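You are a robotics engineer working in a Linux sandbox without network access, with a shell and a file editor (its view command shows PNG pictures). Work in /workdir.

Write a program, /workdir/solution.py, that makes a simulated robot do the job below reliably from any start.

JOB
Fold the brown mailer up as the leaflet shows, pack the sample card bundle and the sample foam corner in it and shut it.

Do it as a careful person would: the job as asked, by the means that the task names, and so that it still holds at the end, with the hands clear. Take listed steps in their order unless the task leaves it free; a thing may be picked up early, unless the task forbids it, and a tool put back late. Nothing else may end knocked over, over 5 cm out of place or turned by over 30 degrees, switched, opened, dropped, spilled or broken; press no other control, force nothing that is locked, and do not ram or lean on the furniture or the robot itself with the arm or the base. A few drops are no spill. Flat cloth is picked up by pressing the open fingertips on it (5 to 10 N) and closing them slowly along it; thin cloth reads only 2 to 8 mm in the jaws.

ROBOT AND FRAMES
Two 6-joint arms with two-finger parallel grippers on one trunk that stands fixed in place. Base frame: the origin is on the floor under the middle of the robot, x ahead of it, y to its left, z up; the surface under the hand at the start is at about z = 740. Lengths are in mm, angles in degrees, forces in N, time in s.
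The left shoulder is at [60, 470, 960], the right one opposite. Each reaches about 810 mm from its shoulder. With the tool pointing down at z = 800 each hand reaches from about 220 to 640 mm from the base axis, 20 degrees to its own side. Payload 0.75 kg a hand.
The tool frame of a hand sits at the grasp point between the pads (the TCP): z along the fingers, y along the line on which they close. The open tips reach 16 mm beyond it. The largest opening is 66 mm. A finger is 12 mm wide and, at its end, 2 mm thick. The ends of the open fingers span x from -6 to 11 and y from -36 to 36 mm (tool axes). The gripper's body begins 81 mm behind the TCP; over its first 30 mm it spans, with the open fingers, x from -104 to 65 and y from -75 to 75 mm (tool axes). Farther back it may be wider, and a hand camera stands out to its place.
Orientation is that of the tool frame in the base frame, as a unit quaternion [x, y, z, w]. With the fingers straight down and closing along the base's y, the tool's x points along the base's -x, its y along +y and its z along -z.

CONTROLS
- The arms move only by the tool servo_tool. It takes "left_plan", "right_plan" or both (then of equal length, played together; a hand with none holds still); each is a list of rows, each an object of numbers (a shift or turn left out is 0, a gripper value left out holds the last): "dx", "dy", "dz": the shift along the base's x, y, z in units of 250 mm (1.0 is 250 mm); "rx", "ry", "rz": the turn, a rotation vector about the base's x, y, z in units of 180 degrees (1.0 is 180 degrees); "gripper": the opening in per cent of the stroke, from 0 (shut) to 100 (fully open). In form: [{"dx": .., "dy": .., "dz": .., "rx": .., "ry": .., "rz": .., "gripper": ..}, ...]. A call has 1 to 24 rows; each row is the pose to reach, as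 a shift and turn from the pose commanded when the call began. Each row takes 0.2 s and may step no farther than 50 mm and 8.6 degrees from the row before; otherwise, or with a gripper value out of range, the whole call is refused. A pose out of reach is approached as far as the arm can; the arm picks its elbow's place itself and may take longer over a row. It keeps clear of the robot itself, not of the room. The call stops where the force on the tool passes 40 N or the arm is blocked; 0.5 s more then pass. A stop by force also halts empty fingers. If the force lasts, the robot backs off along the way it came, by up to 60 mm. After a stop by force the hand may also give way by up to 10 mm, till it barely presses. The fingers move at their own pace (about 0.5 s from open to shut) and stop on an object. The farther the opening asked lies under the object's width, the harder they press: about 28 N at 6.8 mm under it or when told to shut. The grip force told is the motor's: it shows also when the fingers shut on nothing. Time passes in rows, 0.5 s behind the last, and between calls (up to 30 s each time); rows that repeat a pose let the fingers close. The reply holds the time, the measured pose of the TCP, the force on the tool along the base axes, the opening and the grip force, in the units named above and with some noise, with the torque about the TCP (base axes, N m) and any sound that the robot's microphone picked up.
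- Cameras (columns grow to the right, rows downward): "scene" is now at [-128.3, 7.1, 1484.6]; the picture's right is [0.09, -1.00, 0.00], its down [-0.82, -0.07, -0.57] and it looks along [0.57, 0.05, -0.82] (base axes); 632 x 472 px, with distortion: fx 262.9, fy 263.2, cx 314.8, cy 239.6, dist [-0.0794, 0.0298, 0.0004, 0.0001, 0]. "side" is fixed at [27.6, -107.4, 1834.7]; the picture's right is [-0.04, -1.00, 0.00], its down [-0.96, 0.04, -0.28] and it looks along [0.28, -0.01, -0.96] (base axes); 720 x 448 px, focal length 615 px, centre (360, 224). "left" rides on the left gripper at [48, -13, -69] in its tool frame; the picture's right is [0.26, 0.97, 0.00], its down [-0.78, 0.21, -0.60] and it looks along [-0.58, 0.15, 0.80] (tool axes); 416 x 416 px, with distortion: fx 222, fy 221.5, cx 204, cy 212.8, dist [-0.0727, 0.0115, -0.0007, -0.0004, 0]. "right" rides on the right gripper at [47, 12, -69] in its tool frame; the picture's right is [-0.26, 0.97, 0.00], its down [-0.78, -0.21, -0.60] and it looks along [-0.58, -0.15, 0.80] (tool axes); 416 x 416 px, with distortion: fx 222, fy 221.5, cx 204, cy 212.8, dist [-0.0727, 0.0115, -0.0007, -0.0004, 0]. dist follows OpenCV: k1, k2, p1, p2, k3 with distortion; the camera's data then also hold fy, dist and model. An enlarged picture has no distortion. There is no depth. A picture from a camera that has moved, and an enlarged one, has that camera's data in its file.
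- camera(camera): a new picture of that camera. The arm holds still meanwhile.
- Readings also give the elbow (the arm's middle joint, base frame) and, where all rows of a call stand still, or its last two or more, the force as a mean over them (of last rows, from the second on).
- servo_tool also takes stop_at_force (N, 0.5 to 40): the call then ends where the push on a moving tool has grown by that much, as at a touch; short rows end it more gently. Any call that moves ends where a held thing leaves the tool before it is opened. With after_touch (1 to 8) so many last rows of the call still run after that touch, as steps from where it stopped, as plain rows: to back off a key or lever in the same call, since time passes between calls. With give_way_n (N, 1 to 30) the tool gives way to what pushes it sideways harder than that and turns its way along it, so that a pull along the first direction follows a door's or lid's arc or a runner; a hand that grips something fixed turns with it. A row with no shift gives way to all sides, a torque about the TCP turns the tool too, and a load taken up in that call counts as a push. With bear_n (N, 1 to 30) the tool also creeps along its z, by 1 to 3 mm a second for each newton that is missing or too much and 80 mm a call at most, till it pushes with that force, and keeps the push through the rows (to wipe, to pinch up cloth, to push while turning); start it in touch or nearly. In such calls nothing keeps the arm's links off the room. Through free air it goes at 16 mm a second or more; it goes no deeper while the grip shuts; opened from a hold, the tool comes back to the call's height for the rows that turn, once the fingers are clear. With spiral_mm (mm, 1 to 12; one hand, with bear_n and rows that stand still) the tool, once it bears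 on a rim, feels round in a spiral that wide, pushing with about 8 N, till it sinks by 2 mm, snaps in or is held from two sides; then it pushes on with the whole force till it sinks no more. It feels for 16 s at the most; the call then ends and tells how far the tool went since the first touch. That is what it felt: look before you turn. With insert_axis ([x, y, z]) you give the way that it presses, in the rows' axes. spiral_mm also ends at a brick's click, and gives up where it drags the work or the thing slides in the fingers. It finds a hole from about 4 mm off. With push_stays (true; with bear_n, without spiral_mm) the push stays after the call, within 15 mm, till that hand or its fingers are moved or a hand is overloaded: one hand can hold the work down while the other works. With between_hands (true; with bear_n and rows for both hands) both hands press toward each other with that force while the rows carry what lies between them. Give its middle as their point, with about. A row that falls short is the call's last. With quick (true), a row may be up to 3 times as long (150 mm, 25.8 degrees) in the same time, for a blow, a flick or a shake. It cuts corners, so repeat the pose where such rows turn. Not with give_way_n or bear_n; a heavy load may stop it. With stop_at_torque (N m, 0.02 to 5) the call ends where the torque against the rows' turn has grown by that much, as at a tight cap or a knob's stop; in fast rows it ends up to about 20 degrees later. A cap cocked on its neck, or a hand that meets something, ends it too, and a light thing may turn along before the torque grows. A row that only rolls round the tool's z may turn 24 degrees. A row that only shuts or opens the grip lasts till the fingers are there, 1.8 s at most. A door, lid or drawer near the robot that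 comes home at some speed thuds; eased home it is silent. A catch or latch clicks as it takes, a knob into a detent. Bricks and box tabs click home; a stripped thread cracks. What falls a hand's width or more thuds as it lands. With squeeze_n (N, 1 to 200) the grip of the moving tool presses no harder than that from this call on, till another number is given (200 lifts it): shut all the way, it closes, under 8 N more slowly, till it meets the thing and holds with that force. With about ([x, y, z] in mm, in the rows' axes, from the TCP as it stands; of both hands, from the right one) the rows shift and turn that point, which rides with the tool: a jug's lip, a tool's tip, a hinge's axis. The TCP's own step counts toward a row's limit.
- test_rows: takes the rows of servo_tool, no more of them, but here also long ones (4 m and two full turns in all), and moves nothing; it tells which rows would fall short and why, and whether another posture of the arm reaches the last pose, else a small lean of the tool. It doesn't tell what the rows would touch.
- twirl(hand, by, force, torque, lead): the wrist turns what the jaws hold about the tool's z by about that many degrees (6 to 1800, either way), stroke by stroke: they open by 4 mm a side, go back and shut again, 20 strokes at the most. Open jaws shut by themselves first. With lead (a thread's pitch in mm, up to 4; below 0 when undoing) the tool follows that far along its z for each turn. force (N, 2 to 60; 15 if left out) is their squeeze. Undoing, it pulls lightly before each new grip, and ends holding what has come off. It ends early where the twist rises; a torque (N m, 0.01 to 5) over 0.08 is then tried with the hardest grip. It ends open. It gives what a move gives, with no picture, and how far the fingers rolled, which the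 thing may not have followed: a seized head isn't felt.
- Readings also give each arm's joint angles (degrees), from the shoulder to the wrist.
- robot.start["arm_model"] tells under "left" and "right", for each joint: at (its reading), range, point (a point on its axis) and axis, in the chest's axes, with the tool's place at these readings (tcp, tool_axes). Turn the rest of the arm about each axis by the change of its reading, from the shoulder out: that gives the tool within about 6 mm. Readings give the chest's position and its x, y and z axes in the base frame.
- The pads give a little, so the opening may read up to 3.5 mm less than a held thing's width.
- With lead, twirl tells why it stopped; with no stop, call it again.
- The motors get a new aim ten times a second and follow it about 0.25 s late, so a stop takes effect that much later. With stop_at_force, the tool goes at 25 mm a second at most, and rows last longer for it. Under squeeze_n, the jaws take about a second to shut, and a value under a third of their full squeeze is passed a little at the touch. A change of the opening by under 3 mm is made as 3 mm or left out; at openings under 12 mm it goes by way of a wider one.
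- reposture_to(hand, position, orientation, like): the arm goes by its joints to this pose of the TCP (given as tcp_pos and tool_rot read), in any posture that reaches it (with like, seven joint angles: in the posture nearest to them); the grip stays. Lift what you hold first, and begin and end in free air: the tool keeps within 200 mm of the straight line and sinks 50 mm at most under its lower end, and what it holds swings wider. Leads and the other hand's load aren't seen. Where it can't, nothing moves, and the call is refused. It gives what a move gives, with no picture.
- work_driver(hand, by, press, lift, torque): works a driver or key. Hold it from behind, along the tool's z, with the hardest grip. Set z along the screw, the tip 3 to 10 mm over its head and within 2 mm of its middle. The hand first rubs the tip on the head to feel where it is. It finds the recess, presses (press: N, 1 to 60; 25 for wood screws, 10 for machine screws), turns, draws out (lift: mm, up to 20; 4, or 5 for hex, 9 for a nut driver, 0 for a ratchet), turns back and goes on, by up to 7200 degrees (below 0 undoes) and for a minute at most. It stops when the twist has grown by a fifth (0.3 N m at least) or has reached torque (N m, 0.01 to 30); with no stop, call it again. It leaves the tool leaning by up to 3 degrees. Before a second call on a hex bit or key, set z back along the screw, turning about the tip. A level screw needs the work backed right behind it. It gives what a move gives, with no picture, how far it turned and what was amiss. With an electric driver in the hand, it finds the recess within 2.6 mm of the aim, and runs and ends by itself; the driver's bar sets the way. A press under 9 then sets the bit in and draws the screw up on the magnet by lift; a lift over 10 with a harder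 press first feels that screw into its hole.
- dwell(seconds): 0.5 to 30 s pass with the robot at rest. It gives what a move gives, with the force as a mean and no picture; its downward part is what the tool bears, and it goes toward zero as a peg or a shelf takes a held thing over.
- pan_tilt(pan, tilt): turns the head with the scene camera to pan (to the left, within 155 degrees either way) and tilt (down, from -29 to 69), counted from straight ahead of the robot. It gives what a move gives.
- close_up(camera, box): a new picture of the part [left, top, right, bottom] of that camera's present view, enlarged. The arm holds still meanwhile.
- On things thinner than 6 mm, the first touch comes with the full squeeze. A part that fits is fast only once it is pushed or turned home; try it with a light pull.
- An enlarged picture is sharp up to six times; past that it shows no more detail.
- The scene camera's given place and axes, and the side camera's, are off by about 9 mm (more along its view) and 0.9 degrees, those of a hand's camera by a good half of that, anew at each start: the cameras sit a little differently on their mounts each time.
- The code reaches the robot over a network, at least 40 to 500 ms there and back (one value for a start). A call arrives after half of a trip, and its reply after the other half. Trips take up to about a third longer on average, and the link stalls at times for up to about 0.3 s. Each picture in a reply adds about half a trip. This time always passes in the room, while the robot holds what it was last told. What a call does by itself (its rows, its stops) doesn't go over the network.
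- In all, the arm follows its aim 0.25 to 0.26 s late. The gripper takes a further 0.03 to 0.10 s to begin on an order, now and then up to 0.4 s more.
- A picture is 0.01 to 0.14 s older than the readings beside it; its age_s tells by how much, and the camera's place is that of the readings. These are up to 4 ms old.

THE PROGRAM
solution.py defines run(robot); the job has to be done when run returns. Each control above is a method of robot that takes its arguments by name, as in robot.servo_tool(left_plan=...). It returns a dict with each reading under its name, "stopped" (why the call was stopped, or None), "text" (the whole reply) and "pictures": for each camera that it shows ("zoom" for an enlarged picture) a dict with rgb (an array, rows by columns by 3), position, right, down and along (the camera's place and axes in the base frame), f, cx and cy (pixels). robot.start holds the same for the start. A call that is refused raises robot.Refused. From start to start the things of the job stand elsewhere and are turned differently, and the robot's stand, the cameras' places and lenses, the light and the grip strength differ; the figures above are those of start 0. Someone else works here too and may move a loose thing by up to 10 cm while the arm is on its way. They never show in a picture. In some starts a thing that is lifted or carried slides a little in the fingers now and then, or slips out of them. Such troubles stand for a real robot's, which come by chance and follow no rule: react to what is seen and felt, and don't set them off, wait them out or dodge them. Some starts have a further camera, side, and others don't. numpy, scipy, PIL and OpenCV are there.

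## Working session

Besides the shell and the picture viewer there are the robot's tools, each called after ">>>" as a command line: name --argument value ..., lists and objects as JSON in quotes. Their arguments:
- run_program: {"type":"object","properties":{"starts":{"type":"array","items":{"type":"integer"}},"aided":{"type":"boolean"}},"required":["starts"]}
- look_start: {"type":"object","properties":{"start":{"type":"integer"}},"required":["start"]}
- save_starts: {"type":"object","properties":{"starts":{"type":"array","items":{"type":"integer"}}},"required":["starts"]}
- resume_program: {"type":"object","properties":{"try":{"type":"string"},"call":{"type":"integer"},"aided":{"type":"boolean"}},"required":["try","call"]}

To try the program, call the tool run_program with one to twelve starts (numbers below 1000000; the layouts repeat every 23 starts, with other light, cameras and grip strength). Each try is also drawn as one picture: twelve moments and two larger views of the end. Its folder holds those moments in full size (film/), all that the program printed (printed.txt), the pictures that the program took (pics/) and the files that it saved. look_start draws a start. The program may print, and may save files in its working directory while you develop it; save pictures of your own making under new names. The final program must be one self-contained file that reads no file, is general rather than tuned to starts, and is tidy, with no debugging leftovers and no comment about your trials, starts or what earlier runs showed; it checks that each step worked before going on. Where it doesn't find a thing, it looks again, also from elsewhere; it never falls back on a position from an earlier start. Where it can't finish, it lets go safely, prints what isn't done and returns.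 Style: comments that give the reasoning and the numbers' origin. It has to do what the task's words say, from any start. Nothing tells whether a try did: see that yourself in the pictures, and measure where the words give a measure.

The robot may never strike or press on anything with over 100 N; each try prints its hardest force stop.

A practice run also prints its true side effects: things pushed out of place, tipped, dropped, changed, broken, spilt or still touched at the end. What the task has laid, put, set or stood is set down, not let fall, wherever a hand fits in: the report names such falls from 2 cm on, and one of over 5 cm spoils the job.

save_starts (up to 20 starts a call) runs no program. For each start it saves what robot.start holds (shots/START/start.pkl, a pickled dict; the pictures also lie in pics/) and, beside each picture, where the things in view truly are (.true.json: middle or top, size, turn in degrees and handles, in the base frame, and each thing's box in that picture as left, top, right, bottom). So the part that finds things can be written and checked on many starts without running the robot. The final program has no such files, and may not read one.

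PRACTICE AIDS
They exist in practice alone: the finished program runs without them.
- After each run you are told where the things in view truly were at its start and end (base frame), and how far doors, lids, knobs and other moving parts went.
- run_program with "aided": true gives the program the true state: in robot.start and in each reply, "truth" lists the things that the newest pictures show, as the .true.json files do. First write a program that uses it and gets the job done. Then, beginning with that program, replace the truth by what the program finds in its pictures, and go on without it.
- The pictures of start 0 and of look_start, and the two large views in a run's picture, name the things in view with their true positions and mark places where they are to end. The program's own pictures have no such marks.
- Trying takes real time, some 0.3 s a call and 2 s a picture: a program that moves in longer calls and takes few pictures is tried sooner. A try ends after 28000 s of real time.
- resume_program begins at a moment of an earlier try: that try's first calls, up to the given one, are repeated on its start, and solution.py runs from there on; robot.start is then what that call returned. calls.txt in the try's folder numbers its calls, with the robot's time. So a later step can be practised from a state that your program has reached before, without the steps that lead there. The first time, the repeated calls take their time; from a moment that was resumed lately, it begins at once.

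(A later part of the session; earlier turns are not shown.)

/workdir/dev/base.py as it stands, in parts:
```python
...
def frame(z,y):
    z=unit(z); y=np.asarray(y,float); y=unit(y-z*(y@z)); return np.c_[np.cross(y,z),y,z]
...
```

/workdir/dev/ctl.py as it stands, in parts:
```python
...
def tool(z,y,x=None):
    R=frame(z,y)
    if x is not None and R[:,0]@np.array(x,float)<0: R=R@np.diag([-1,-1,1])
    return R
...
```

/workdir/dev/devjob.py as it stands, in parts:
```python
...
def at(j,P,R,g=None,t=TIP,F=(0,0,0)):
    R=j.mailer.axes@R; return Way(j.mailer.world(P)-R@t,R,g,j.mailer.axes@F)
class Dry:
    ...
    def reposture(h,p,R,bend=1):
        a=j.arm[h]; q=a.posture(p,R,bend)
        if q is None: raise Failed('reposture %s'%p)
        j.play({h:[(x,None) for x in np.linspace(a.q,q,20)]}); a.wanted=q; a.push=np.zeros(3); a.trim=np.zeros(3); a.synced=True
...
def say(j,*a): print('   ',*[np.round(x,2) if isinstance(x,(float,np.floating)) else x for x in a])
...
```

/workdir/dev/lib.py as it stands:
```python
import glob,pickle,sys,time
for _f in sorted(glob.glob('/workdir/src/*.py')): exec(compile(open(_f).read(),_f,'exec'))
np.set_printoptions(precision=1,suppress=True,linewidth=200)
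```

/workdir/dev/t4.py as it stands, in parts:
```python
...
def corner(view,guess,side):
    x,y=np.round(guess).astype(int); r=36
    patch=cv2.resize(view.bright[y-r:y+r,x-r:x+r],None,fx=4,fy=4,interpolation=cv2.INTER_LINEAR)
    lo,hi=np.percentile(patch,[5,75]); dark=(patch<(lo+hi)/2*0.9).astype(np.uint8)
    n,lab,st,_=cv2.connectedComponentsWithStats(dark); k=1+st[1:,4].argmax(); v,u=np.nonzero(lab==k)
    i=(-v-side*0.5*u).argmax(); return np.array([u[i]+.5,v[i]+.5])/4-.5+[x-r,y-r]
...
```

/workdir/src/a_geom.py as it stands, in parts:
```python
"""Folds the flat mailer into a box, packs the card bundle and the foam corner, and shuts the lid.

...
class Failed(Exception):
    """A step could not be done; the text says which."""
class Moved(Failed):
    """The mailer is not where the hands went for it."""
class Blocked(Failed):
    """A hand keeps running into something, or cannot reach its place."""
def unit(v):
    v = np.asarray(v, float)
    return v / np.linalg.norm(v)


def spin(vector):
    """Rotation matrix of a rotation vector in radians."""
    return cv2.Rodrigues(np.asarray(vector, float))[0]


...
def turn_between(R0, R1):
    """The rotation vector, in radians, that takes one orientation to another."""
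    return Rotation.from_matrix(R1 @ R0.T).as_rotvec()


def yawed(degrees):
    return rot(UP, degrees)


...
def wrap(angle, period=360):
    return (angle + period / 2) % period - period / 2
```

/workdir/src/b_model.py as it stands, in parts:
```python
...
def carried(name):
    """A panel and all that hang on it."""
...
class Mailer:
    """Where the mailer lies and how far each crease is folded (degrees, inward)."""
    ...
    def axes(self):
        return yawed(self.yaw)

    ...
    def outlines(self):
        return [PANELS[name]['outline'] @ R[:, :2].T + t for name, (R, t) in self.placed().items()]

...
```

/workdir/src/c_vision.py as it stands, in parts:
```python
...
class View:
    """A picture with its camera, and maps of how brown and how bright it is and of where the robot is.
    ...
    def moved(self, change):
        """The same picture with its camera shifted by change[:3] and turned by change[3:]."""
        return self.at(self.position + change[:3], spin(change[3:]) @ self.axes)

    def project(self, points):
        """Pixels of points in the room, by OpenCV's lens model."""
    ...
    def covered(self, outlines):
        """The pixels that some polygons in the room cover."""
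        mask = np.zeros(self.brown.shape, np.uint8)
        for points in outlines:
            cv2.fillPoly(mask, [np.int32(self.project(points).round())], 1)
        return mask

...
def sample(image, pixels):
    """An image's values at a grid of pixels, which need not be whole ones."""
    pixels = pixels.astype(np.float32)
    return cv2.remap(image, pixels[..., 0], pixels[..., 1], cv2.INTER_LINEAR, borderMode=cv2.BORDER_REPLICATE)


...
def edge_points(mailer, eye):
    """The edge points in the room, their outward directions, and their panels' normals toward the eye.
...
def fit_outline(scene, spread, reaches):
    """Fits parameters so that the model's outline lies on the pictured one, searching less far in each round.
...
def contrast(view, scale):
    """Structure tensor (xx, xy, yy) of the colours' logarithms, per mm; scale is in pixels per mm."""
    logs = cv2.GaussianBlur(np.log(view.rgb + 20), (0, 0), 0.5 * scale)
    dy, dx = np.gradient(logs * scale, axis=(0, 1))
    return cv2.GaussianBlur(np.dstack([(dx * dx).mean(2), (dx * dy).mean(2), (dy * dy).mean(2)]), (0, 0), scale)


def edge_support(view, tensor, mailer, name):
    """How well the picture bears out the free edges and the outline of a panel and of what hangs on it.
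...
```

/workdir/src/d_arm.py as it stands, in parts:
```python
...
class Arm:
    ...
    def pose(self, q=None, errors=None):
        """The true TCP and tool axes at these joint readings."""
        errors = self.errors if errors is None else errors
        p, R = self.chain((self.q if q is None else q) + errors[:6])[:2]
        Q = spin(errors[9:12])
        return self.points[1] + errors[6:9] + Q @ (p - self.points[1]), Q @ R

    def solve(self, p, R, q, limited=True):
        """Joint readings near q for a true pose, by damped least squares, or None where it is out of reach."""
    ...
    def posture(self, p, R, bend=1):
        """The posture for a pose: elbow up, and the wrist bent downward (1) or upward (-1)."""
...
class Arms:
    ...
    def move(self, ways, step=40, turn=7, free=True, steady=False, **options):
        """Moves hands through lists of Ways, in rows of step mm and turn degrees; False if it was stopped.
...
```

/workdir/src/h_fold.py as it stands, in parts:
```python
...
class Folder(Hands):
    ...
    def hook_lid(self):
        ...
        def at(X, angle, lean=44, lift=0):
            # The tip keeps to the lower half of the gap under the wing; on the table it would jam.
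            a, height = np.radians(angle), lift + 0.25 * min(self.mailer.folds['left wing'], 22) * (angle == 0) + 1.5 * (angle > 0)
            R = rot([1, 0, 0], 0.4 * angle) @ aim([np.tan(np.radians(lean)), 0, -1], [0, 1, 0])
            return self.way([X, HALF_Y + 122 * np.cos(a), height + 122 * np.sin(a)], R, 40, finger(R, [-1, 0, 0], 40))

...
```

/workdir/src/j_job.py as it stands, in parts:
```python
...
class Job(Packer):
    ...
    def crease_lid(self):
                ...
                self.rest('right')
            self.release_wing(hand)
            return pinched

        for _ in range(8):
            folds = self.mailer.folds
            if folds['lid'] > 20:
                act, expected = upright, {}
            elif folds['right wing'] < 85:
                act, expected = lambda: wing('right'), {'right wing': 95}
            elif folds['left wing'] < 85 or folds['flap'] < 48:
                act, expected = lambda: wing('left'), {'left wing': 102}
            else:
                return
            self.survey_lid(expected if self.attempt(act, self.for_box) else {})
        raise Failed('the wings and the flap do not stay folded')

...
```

```bash
cd /workdir
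cat > src/e_find.py <<'E'
# ---------------------------------------------------------------- finding things
TABLE_TINT = -0.082                  # how brown the table top is in white light
DECK_X, DECK_Z = 185, 93             # front edge and top of the robot's own deck
THICK = 17.0                         # height of both things to be packed
BLUE, CARD, WHITE = (85, 110, 140), (170, 135, 90), (215, 215, 210)


def table_map(view, image, xs, ys, height=0.0):
    """An image of the view laid out on a level plane: rows follow xs, columns follow ys."""
    grid = np.stack([*np.meshgrid(xs, ys, indexing='ij'), np.full((len(xs), len(ys)), height)], -1)
    pixels = view.project(grid)
    return sample(image, pixels) * (view.inside(pixels) if image.ndim == 2 else view.inside(pixels)[..., None])


def white_balance(view):
    """Gains for red, green and blue that take out a camera's colour cast, judged by the blue table top."""
    tint = np.percentile(table_map(view, view.brown, np.arange(250, 550, 5), np.arange(-350, 350, 5)), 25)
    change = (TABLE_TINT - tint) / 0.57              # red and blue make up 0.57 of brown's denominator
    return 1 + change, 1, 1 - change


def search_mailer(view, guess, turns, reach):
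    """Coarse place of the mailer: its silhouette is slid and turned over a map of brown (+1) and not brown (-1)."""
    cell, half = 4.0, 100
    count = int(reach / cell) + half
    xs, ys = (middle + cell * np.arange(-count, count + 1) for middle in (guess.x, guess.y))
    evidence = table_map(view, view.evidence(), xs, ys)
    evidence[xs < DECK_X + 30] = 0                   # the deck hides the near part
    best, rim = (-np.inf, None), np.ones((9, 9), np.uint8)
    for turn in turns:
        shape = np.zeros((2 * half + 1, 2 * half + 1), np.uint8)
        for outline in Mailer(guess.x, guess.y, guess.yaw + turn, guess.folds).outlines():
            rays = outline - view.position
            corners = (view.position - rays * view.position[2] / rays[:, 2:])[:, :2] - [guess.x, guess.y]
            cv2.fillPoly(shape, [np.round(corners[:, ::-1] / cell + half).astype(np.int32)], 1)
        # A rim of the opposite sign keeps the shape from settling inside something larger, such as the door.
        weights = 2.0 * shape - cv2.dilate(shape, rim)
        if guess.boxed:                              # neither the contents nor the lid count
            toward_lid = cell * np.tensordot(yawed(guess.yaw + turn)[:2, 1], np.indices(shape.shape) - half, 1)
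            weights = (weights - cv2.erode(shape, rim)) * (toward_lid < 60)
            weights /= np.abs(weights).sum()
        scores = cv2.matchTemplate(evidence, weights.astype(np.float32), cv2.TM_CCORR)
        _, score, _, (column, row) = cv2.minMaxLoc(scores)
        if score > best[0]:
            best = (score, Mailer(xs[row + half], ys[column + half], wrap(guess.yaw + turn), guess.folds))
    return best[1]


def fit_mailer(view, guess, folds=None, slack=10.0):
    """Fits the place (off by about slack mm) and the creases in folds (name: expected error) to a view."""
    folds = folds or {}

    def changed(x):
        return Mailer(guess.x + x[0], guess.y + x[1], guess.yaw + x[2],
                      guess.folds | {name: guess.folds[name] + d for name, d in zip(folds, x[3:])})

    reaches = [max(4, round(slack * view.scale(guess) * k)) for k in (2, 2, 1.2, 0.7)] + [4, 4]
    return changed(fit_outline(lambda x: (view, changed(x)), [slack, slack, slack / 3, *folds.values()], reaches)[0])


def fit_scene_camera(view, blank):
    """The shift and turn of the scene camera, whose mount is off by about 9 mm and a degree, that fit the blank."""
    return fit_outline(lambda x: (view.moved(x), blank), [12] * 3 + [0.02] * 3, (30, 30, 20, 12, 8, 5, 4))


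def fit_lid(views, box):
    """The folds of the lid and of what hangs on it whose silhouettes agree best with some views: coarse, then fine."""
    maps = [view.evidence() / view.scale(box) ** 2 for view in views]

    def merit(mailer):
        """In mm^2; where the pictures cannot tell, 2 mm^2 for each degree keep a fold as expected."""
        agreed = sum(float((view.covered(mailer.outlines()) * evidence).sum()) for view, evidence in zip(views, maps))
        return agreed - 2 * sum(abs(mailer.folds[name] - box.folds[name]) for name in carried('lid')[1:])

    best = box
    for lids, flaps in ((range(-12, 91, 6), range(0, 106, 15)), (range(-4, 5, 2), range(-10, 11, 5))):
        lid, flap = (0, 0) if best is box else (best.folds['lid'], best.folds['flap'])
        best = max((best.but({'lid': min(lid + a, 91), 'flap': flap + b}) for a in lids for b in flaps), key=merit)
        for wing in ('left wing', 'right wing'):
            best = max((best.but({wing: angle}) for angle in (box.folds[wing], *range(-20, 71, 10))), key=merit)
    return best


def hull_of(mask, least):
    """Convex outline, as rows and columns, of those patches of a map that have at least so many cells."""
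    patches = cv2.findContours(cv2.morphologyEx(mask.astype(np.uint8), cv2.MORPH_OPEN, np.ones((3, 3), np.uint8)),
                               cv2.RETR_EXTERNAL, cv2.CHAIN_APPROX_SIMPLE)[0]
    patches = [patch for patch in patches if cv2.contourArea(patch) > least]
    return cv2.convexHull(np.vstack(patches))[:, 0, ::-1].copy() if patches else np.zeros((1, 2), np.int32)


def depth_in(outline, points):
    """How far each point lies inside a polygon (below zero: outside)."""
    outline, points = np.asarray(outline, np.float32), np.atleast_2d(points)[:, :2]
    return np.array([cv2.pointPolygonTest(outline, (float(x), float(y)), True) for x, y in points])


# The gripper's rail, its camera, its motor, the wrist and the roots of the fingers, each as the least and the greatest
# corner of a box in the tool frame.
HAND_BOXES = np.array([[(-25, -77, -110), (25, 77, -81)], [(30, -30, -105), (68, 30, -62)],
                       [(-104, -23, -150), (-25, 23, -95)], [(-30, -30, -220), (30, 30, -110)],
                       [(-18, -20, -81), (23, 20, -30)]], float)
HAND_CORNERS = np.array([corner for box in HAND_BOXES for corner in itertools.product(*box.T)])


def off_hand(way, points):
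    """Least distance of some points from the body of a hand."""
    local = ((points - way.p) @ way.R)[:, None]
    return np.linalg.norm(np.maximum(HAND_BOXES[:, 0] - local, local - HAND_BOXES[:, 1]).clip(0), axis=2).min()


class Room:
    """The table top and the leaflet that stands on it, as outlines from above."""

    def __init__(self, view, blank):
        cell, origin = 5.0, np.array([180.0, -800.0])
        xs, ys = origin[0] + cell * np.arange(160), origin[1] + cell * np.arange(320)
        brown, robot = table_map(view, view.brown, xs, ys), table_map(view, view.robot, xs, ys)
        blue = brown < 0.55 * TABLE_TINT
        table = cv2.boxPoints(cv2.minAreaRect(hull_of(blue, 400)))
        bare = cv2.fillConvexPoly(np.zeros(blue.shape, np.uint8), np.int32(table[:, ::-1]), 1)
        for outline in blank.outlines():
            corners = (outline[:, :2] - origin) / cell
            cv2.fillPoly(bare, [np.int32(corners[:, ::-1].round())], 0)
        # The leaflet is what covers the table without being blue or brown and is larger than the foam corner.
        white = (cv2.erode(bare, np.ones((9, 9))) > 0) & (np.abs(brown - 0.035) < 0.06) & (robot < 0.5)
        self.table, self.leaflet = origin + cell * table, origin + cell * hull_of(white & (xs > 250)[:, None], 250)

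    def off_leaflet(self, points):
        """Distance of points from the leaflet, which leans back by a fifth of its height."""
        points = np.atleast_2d(points)
        away = points[:, :2] / np.linalg.norm(points[:, :2], axis=1, keepdims=True)
        return -depth_in(self.leaflet, points[:, :2] - 0.2 * points[:, 2:] * away).max()

    def clearance(self, way):
        """How far a hand stays from the leaflet and from the robot's deck."""
        corners = way.p + HAND_CORNERS @ way.R.T
        return min(self.off_leaflet(corners), (corners[:, ::2] - [DECK_X, DECK_Z]).max(1).min())

    def misfit(self, view, mailer):
        """The area in cm^2, within 45 mm of the mailer's silhouette, where picture and model clearly disagree."""
        scale, shape = view.scale(mailer), view.covered(mailer.outlines())
        table, leaflet = (view.covered([outline @ np.eye(2, 3)]) for outline in (self.table, self.leaflet))
        outside, inside = (cv2.distanceTransform(mask, cv2.DIST_L2, 3) / scale for mask in (1 - shape, shape))
        extra = (outside > 5) & (outside < 45) & (table > leaflet) & (view.brown > 0.09)
        missing = (inside > 5) & (view.brown < 0.5 * TABLE_TINT)
        return ((extra | missing) & (view.robot < 0.1)).sum() / (10 * scale) ** 2


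def block(x0, x1, y0, y1):
    return np.array([(x0, y0), (x1, y0), (x1, y1), (x0, y1)], float)


# Each thing from above, as coloured blocks: brown cards with two white bands, and a white L.
LOOKS = {'card bundle': [(block(-25, 25, -45, 45), (160, 110, 55)), (block(-26.5, 26.5, 12.3, 30.5), WHITE),
                         (block(-26.5, 26.5, -18.2, 0), WHITE)],
         'foam corner': [(block(-35, 35, -35, -11), WHITE), (block(-35, -11, -35, 35), WHITE)]}


class Thing:
    """One of the things to be packed, where it lies, and how well the picture matched it (1 at best)."""

    def __init__(self, name, x, y, yaw, match=1.0):
        self.name, self.middle, self.yaw, self.match = name, np.array([x, y, 0.0]), yaw, match

    def world(self, point):
        return np.asarray(point, float) @ yawed(self.yaw).T + self.middle

    def corners(self):
        flat = np.vstack([corners for corners, _ in LOOKS[self.name]])
        return self.world(np.c_[flat, np.zeros(len(flat))])


def hues(rgb):
    """How brown a picture is, with just a little of how bright: this hardly changes in the hand's own shadow."""
    bright = rgb.sum(2) + 60
    return np.dstack([(rgb[..., 0] - rgb[..., 2]) / bright, 0.07 * np.log(bright)])


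def match_thing(view, name, near, reach, cell, yaws, top=THICK, ground=BLUE, looks=np.asarray):
    """Slides and turns a drawing of the thing over a map of the plane of its top face, and compares their looks."""
    half = int(62 / cell)                            # the bundle's half diagonal and a rim of 10 mm
    counts = [int(r / cell) + half for r in reach]
    xs, ys = (middle + cell * np.arange(-count, count + 1) for middle, count in zip(near, counts))
    scale = view.data['f'] / np.linalg.norm(view.position - [*near[:2], top])
    image = table_map(view, cv2.GaussianBlur(view.rgb, (0, 0), max(0.3, 0.4 * cell * scale)), xs, ys, top)
    seen = table_map(view, 1 - view.robot, xs, ys, top) > 0.5
    best = Thing(name, *near[:2], 0, 0.0)
    if seen.mean() < 0.2:
        return best
    image = looks(np.where(seen[..., None], image, np.median(image[seen], 0)))
    foot = (view.position - near)[:2] * THICK / (view.position[2] - top + THICK)     # where its darker sides show
    for yaw in yaws:
        drawing = np.full((2 * half + 1, 2 * half + 1, 3), ground, np.uint8)
        for shade, shifts in ((0.55, (0, foot)), (1, (0,))):
            for corners, colour in LOOKS[name]:
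                points = np.vstack([corners @ yawed(yaw)[:2, :2].T + shift for shift in shifts]) / cell + half
                hull = cv2.convexHull(np.round(16 * points[:, ::-1]).astype(np.int32))
                cv2.fillConvexPoly(drawing, hull, [shade * c for c in colour], cv2.LINE_AA, 4)
        drawing = looks(cv2.GaussianBlur(drawing.astype(np.float32), (0, 0), 0.8))
        scores = cv2.matchTemplate(image, drawing, cv2.TM_CCOEFF_NORMED)
        _, score, _, (column, row) = cv2.minMaxLoc(np.nan_to_num(scores))
        if score > best.match:
            best = Thing(name, xs[row + half], ys[column + half], yaw, score)
    return best


def find_thing(view, name, near, reach, **options):
    """The best match within reach (along x and y) of a point: to 3 mm and 8 degrees, then to 1 mm and 1.5 degrees."""
    thing = match_thing(view, name, near, reach, 3, range(0, 360, 8), **options)
    return match_thing(view, name, thing.middle, (9, 9), 1, thing.yaw + np.arange(-9, 9.1, 1.5), **options)


def finger_corner(side, width):
    """The corner of a finger end that stands out farthest in the hand's picture, in the tool frame."""
    return np.array([6.5, side * (width / 2 + 0.9), 17.3])


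def find_finger_corner(view, guess, side):
    """The outermost point of the black finger near the expected pixel, to a quarter of a pixel."""
    (x, y), half = np.round(guess).astype(int), 36
    patch = cv2.resize(view.bright[y - half:y + half, x - half:x + half], None, fx=4, fy=4)
    dark = (patch < 0.45 * np.percentile(patch, [5, 75]).sum()).astype(np.uint8)
    count, labels, stats, _ = cv2.connectedComponentsWithStats(dark)
    if count < 2:
        return guess
    rows, columns = np.nonzero(labels == 1 + stats[1:, cv2.CC_STAT_AREA].argmax())
    i = (-rows - side * 0.5 * columns).argmax()
    return (np.array([columns[i], rows[i]]) + 0.5) / 4 - 0.5 + [x - half, y - half]
E
cat > src/f_cell.py <<'E'
# ---------------------------------------------------------------- the work cell
DOWN = aim([0, 0, -1], [-1, 0, 0])
# Before its own shoulder an arm is out of the scene camera's view of the mailer.
REST = {'left': np.array([300.0, 400, 210]), 'right': np.array([300.0, -400, 210])}
# Hand poses for calibrating: lean of the fingers forward and inward, turn about the vertical, distance of the camera.
# They move every joint widely; none leans straight away from the shoulder, where the wrist would be singular.
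SURVEY = ((0.0, 0.0, -20, 290), (0.5, -0.2, -50, 230), (0.3, -0.3, -100, 250), (0.0, 0.0, -90, 210),
          (-0.25, 0.3, -70, 280), (-0.3, 0.6, 10, 270), (-0.4, 0.6, 60, 230), (0.1, 0.2, 100, 260),
          (0.0, 0.2, 40, 220), (0.2, 0.1, -10, 240))


class Cell(Arms):
    """The arms together with the cameras and what is known of the mailer and the room."""

    def __init__(self, robot):
        super().__init__(robot)
        self.overview = View(robot.start['pictures']['scene'])
        self.scene_error, self.gains = np.zeros(6), (1, 1, 1)
        self.mailer = self.room = None

    def picture(self, camera, gains=(1, 1, 1)):
        return View(self.robot.camera(camera=camera)['pictures'][camera], gains)

    def scene(self):
        return self.picture('scene', self.gains).moved(self.scene_error)

    def hand_view(self, hand):
        """A picture of a hand's camera, with the camera where the calibration puts it."""
        (p, R), mount = self.arm[hand].pose(), self.arm[hand].mount
        return self.picture(hand).at(p + R @ mount.position, R @ mount.axes)

    def close_up(self, points):
        """An enlarged scene picture that holds the given points; it is sharp up to six times."""
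        pixels = self.overview.moved(self.scene_error).project(points)
        size = self.overview.size
        half = np.minimum(size / 2, size * max(((np.ptp(pixels, axis=0) / 2 + 8) / size).max(), 1 / 12))
        middle = np.clip((pixels.min(0) + pixels.max(0)) / 2, half, size - half)
        reply = self.robot.close_up(camera='scene', box=[int(v) for v in (*(middle - half), *(middle + half))])
        return View(reply['pictures']['zoom'], self.gains).moved(self.scene_error)

    def find_blank(self):
        """Searches the table before the robot for the flat blank; returns it and its picture if its outline fits."""
        guess = search_mailer(self.scene(), Mailer(350, 0, 0), range(0, 360, 4), 260)
        view = self.close_up(np.vstack(guess.outlines()))
        blank = fit_mailer(view, guess)
        _, _, count, share = fit_scene_camera(view, blank)
        return (blank, view) if count > 120 and share > 0.6 else (None, None)

    @staticmethod
    def survey_poses(hand, blank):
        """Hand poses from which the hand's camera looks at the blank."""
        s = -SIDE[hand]
        place, along = np.array([48, -13 * s, -69]), unit([-0.58, 0.15 * s, 0.8])     # the camera in the tool frame
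        for forward, inward, yaw, distance in SURVEY:
            R = aim([forward, -s * inward, -1], yawed(s * yaw) @ [-1, 0, 0])
            p = [min(blank.x + 40, 390), blank.y + s * 50, 0] - R @ (place + distance * along)
            # Stay above the deck's edge, short of the leaflet and within easy reach.
            yield np.array([np.clip(p[0], 250, 370), s * np.clip(s * p[1], -20, 400), max(p[2], 115)]), R

    def survey(self, hand, blank):
        """Pictures of the blank from many postures; each gives the true pose of the camera relative to the blank.

        Returns these fixes, the camera's given pose in the tool frame, the pixels of the finger ends and their opening.
        """
        arm, fixes, corners, mount = self.arm[hand], [], [], None
        for p, R in self.survey_poses(hand, blank):
            if arm.solve(p, R, arm.wanted) is None:
                continue
            self.move({hand: [Way(p, R, OPEN)]}, step=48, turn=8)
            view = self.picture(hand)
            p, R = arm.pose()
            mount = view.at((view.position - p) @ R, R.T @ view.axes)
            corners.append([find_finger_corner(view, mount.project(finger_corner(side, arm.width)), side)
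                            for side in (-1, 1)])
            x, information, count, share = fit_outline(lambda x: (view.moved(x), blank), [20] * 3 + [0.06] * 3,
                                                       (35, 35, 30, 20, 12, 8, 5, 4))
            if count > 60 and share > 0.6:
                # Play in the joints adds about 0.5 mm and 0.1 degrees to the fit's own uncertainty.
                doubt = np.linalg.inv(information) + np.diag([0.5] * 3 + [0.002] * 3) ** 2
                fixes.append((arm.q, view.moved(x), np.linalg.cholesky(np.linalg.inv(doubt)).T))
        self.move({hand: [Way(REST[hand], DOWN, OPEN)]}, step=48, turn=8)
        return fixes, mount, np.median(corners, 0), arm.width

    def calibrate(self):
        """Finds the errors of both arms and of the scene camera, with the flat blank as the gauge.

        False if the blank is not seen well enough, or if it was moved meanwhile.
        """
        blank, view = self.find_blank()
        if blank is None:
            return False
        surveys = {hand: self.survey(hand, blank) for hand in HANDS}
        again = self.find_blank()[0]
        if again is None or not again.near(blank, 2, 1) or min(len(fixes) for fixes, *_ in surveys.values()) < 5:
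            return False
        # How large the unknowns may be, the readings being off by some mm and 2 to 6 degrees: for each arm its joint
        # zeros, its foot and its camera's mount; then the blank's place, the table's height and the blank's turn.
        sizes = np.r_[np.radians([1] * 3 + [2.5] * 3), [4] * 3, np.radians([0.3] * 3), [4] * 3, np.radians([0.35] * 3)]
        sizes = np.r_[sizes, sizes, 20, 20, 10, 0.03]

        def misses(x):
            out, pivot, Q = [x / sizes], blank.world([0, 0, 0]), spin([0, 0, x[39]])
            for hand, errors in zip(HANDS, (x[:18], x[18:36])):
                fixes, mount, corners, width = surveys[hand]
                mount = mount.moved(errors[12:])
                # The finger ends, seen to 0.8 pixels, tie the camera to the tool.
                out.append((mount.project([finger_corner(side, width) for side in (-1, 1)]) - corners).ravel() / 0.8)
                for q, seen, weight in fixes:
                    p, R = self.arm[hand].pose(q, errors)
                    shift = p + R @ mount.position - (pivot + x[36:39] + Q @ (seen.position - pivot))
                    out.append(weight @ np.r_[shift, turn_between(Q @ seen.axes, R @ mount.axes)])
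            return np.concatenate(out)

        x = least_squares(misses, np.zeros(40), x_scale=sizes, loss='soft_l1', f_scale=2).x
        for hand, errors in zip(HANDS, (x[:18], x[18:36])):
            errors[8] -= x[38]                       # from here on the table top is at z = 0
            self.arm[hand].errors, self.arm[hand].mount = errors, surveys[hand][1].moved(errors[12:])
        self.mailer = Mailer(blank.x + x[36], blank.y + x[37], blank.yaw + np.degrees(x[39]))
        self.scene_error = fit_scene_camera(view, self.mailer)[0]
        return True

    def prepare(self):
        """Finds the blank and calibrates on it; where that fails it looks again, then with the head turned."""
        for hand in HANDS:
            self.reposture(hand, REST[hand], DOWN)
        pan, tilt = self.robot.start['head pan, tilt']
        for turn in (0, 0, 12, -12):
            if turn:
                self.robot.pan_tilt(pan=pan + turn, tilt=tilt)
            self.overview = self.picture('scene')
            self.gains = white_balance(self.overview)
            if self.calibrate():
                self.room = Room(self.scene(), self.mailer)
                return
        raise Failed('the flat mailer was not found')

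    def look(self, expected=None, measure=()):
        """Finds the mailer again, its creases being about as expected, measures those named and returns the view."""
        guess, before = self.mailer.but(expected), self.mailer.folds
        for _ in range(3):
            margin = guess.world([[-130, -100, 0], [130, -100, 0]])
            view = self.close_up(np.vstack(self.mailer.outlines() + guess.outlines() + [margin]))
            found = search_mailer(view, guess, range(-44, 45, 4), 130)
            if found.near(guess, 20, 10):
                break
            # It has been moved, perhaps partly out of the close-up.
            guess = self.mailer = search_mailer(self.scene(), guess, range(-60, 61, 4), 170)
        tensor = contrast(view, view.scale(found))
        # Off the table the lid's creases give under its weight, so they are fitted along with the place.
        loose = {name: 5 for name in ('back', 'lid', 'flap') if guess.folds['back'] > 5}
        mailer = fit_mailer(view, found, loose, 6)
        for name in measure:
            # What hangs on the panel is either as expected or, if the step failed, as it was.
            bases, unchanged = [mailer], mailer.but({other: before[other] for other in carried(name)})
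            if any(unchanged.folds[other] != mailer.folds[other] for other in carried(name)[1:]):
                bases.append(unchanged)
            angles = range(-50 if 'ear' in name else -4, 131, 4)      # only an ear can hang outward
            mailer = max((base.but({name: float(angle)}) for base in bases for angle in angles),
                         key=lambda m: edge_support(view, tensor, m, name))
        self.mailer = fit_mailer(view, mailer, loose | dict.fromkeys(measure, 3), 4)
        return view

    def look_among(self, outcomes, measure):
        """Tries each outcome that a step may have had, keeps the one that fits the pictures best and returns it."""
        before, results = self.mailer, []
        for expected in outcomes:
            self.mailer = before
            view = self.look(expected, measure)
            results.append((self.room.misfit(view, self.mailer), self.mailer, expected))
        self.say('misfits', *[result[0] for result in results])
        _, self.mailer, expected = min(results, key=lambda result: result[0])
        return expected
E
cat > src/g_hands.py <<'E'
# ---------------------------------------------------------------- simple moves
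def finger(R, toward, opening):
    """The end of the finger that lies toward a direction, in the tool frame."""
    return TIP + [0, np.sign(R[:, 1] @ toward) * opening / 2, 0]


class Hands(Cell):
    """Moves that the steps of the job are made of; places are in the mailer's frame."""

    def way(self, point, R, opening=None, tip=TIP, push=(0, 0, 0)):
        """The Way that puts a point of the tool, by default the middle between the finger ends, at a place."""
        R = self.mailer.axes @ R
        return Way(self.mailer.world(point) - R @ tip, R, opening, self.mailer.axes @ push)

    def where(self, hand, tip=TIP):
        p, R = self.arm[hand].pose()
        return self.mailer.local(p + R @ tip)

    def comfort(self, hand, ways, mailers=None):
        """The worst margin along some poses, up to 30; below zero they are awkward, and at -inf out of reach.

        It is in mm to the room and the mailer, and in degrees to a straight wrist, a straight or doubled-up elbow and
        the limits of the two rolling joints.
        """
        arm, worst = self.arm[hand], 30
        edges = [edge_points(m, self.overview.position)[0][::3] for m in mailers or [self.mailer]]
        q = arm.posture(ways[0].p, ways[0].R)
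        for way, near in zip(ways, itertools.cycle(edges)):
            q = None if q is None else arm.solve(way.p, way.R, q)
            if q is None:
                return -np.inf
            angles = np.degrees(q)
            worst = min(worst, self.room.clearance(way) - 8, off_hand(way, near) - 14,
                        abs(angles[4]) - 8, angles[2] - 35, 152 - angles[2], 170 - np.abs(angles[[3, 5]]).max())
        return worst

    def go(self, hand, *ways, **options):
        return self.move({hand: ways}, **options)

    def touch(self, hand, *ways, step=6, turn=4, **options):
        """A move in contact, at 30 mm a second: the robot's stops take a quarter of a second to act."""
        return self.move({hand: ways}, step=step, turn=turn, free=False, **options)

    def swing(self, **goals):
        """Takes hands through free air by their joints, never lower than the lower end of the way."""
        ways = {}
        for hand, goal in goals.items():
            arm = self.arm[hand]
            arm.trim = np.zeros(3)
            q = arm.posture(goal.p, goal.R)
            if q is None:
                raise Blocked(f'the {hand} arm does not reach {np.round(goal.p + TABLE)}')
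            count = 1 + int(np.abs(q - arm.wanted).max() / np.radians(4.5))
            poses = [arm.pose(between_q) for between_q in np.linspace(arm.wanted, q, count + 1)]
            floor = min(poses[0][0][2], goal.p[2])
            ways[hand] = [Way([*p[:2], max(p[2], floor)], R, goal.opening) for p, R in poses[1:]]
        self.move(ways, step=48, turn=8.4)
        for hand, goal in goals.items():
            del self.arm[hand].trail[:-1]
            if not self.arm[hand].synced:
                self.reposture(hand, goal.p, goal.R)

    def shift(self, hand, by, opening=None, **options):
        """Ends any push and moves straight from where the hand is."""
        arm = self.arm[hand]
        p, R = arm.pose()
        arm.wanted, arm.trim = arm.q, np.zeros(3)
        return self.go(hand, Way(p + self.mailer.axes @ by, R, opening), **options)

    def rest(self, *hands):
        """An upturned wrist has to pass through its singular place, which only the robot's own joint move can do."""
        upright = {hand: Way(REST[hand], DOWN) for hand in hands if self.arm[hand].q[4] > 0}
        if upright:
            self.swing(**upright)
        for hand in hands:
            if np.linalg.norm(self.arm[hand].pose()[0] - REST[hand]) > 8:
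                self.reposture(hand, REST[hand], DOWN)

    def settle(self, hand, way, within=0.8):
        """Goes to a pose in free air and trims the aim until the fingertips stand over it."""
        arm = self.arm[hand]
        for attempt in range(4):
            self.go(hand, way, free=attempt == 0)
            p, R = arm.pose()
            miss = (way.p + way.R @ TIP - p - R @ TIP) * [1, 1, 0]
            if np.abs(miss).max() < within:
                break
            arm.trim = arm.trim + miss

    def follow(self, hand, *ways, step=9, give=20):
        """A slow move against a light load: what the soft arm lags behind is added to its aim, up to give mm."""
        arm = self.arm[hand]
        for way in ways:
            for _ in range(3):
                self.touch(hand, way, step=step, turn=6)
                p, R = arm.pose()
                miss = way.p + way.R @ TIP - p - R @ TIP
                arm.trim = arm.trim + 0.7 * miss
                arm.trim *= give / max(give, np.linalg.norm(arm.trim))
                if np.linalg.norm(miss) < 3.5:
                    break

    def press(self, hand, way):
        """Comes down on a surface, lets the lagging arm catch up, and bears on it."""
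        return self.touch(hand, *[Way(way.p, way.R, way.opening)] * 2, way, step=4)

    def hold(self, hand, point, R, force=20):
        """Pins the mailer to the table with the shut fingertips; 20 N hold it against the creases' few newtons."""
        point = np.array([*point, 2 * BOARD][:3])
        self.swing(**{hand: self.way(point - 50 * R[:, 2] + 75 * UP, R, 0)})
        self.go(hand, self.way(point + 12 * UP, R))
        self.press(hand, self.way(point, R, push=-force * UP))
        self.confirm()

    def confirm(self):
        """Someone may have moved the mailer while the hand was on its way; once it is pinned, it stays."""
        before = self.mailer
        view = self.close_up(before.world([[x, y, 0] for x in (-260, 260) for y in (-130, 300)]))
        found = search_mailer(view, before, range(-24, 25, 4), 120)
        self.say('confirm', found.off(before)) if found.off(before) > 9 else 0
        if found.off(before) > 18:                   # two of the search's steps of 4 degrees
            self.mailer = found
            raise Moved('the mailer keeps being moved')

    def let_go(self, hand):
        """Lifts a hand that bears on the mailer, and draws it back along its fingers."""
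        self.shift(hand, 12 * UP, step=6, free=False)
        back = -self.mailer.axes.T @ self.arm[hand].pose()[1][:, 2]
        self.shift(hand, 50 * back + 65 * UP)
E
sed -n 150,200p dev/devjob.py
```

```text
    s=' '.join('%s=%.0f/%.0f'%(ab(k),m.folds[k],f.get(k,np.nan)) for k in measure)
    bad=' '.join('%s=%.0f/%.0f'%(ab(k),m.folds[k],f[k]) for k in f if k not in measure and abs(f[k]-m.folds[k])>9)
    print('#%d look %.0f %.0f %.0f'%(j.robot.n,m.x,m.y,m.yaw),'(%+.0f %+.0f %+.0f t%.0f)'%(m.x-tp[0],m.y-tp[1],wrap(m.yaw-tp[2]),tp[3]) if tp else '',s,bad and '~ '+bad)
    if getattr(j,'cheat',0): j.mailer=m.but({k:f[k] for k in measure if k in f})
    check(j,j.robot.n)
    return v
Cell.look=devlook

_survey=Job.survey_lid
def devsurvey(j,e):
    v=_survey(j,e); f=tfolds(j.robot.truth); print('    true',fs({n:f[n] for n in carried('lid') if n in f},-1)); check(j,j.robot.n); return v
Job.survey_lid=devsurvey
```

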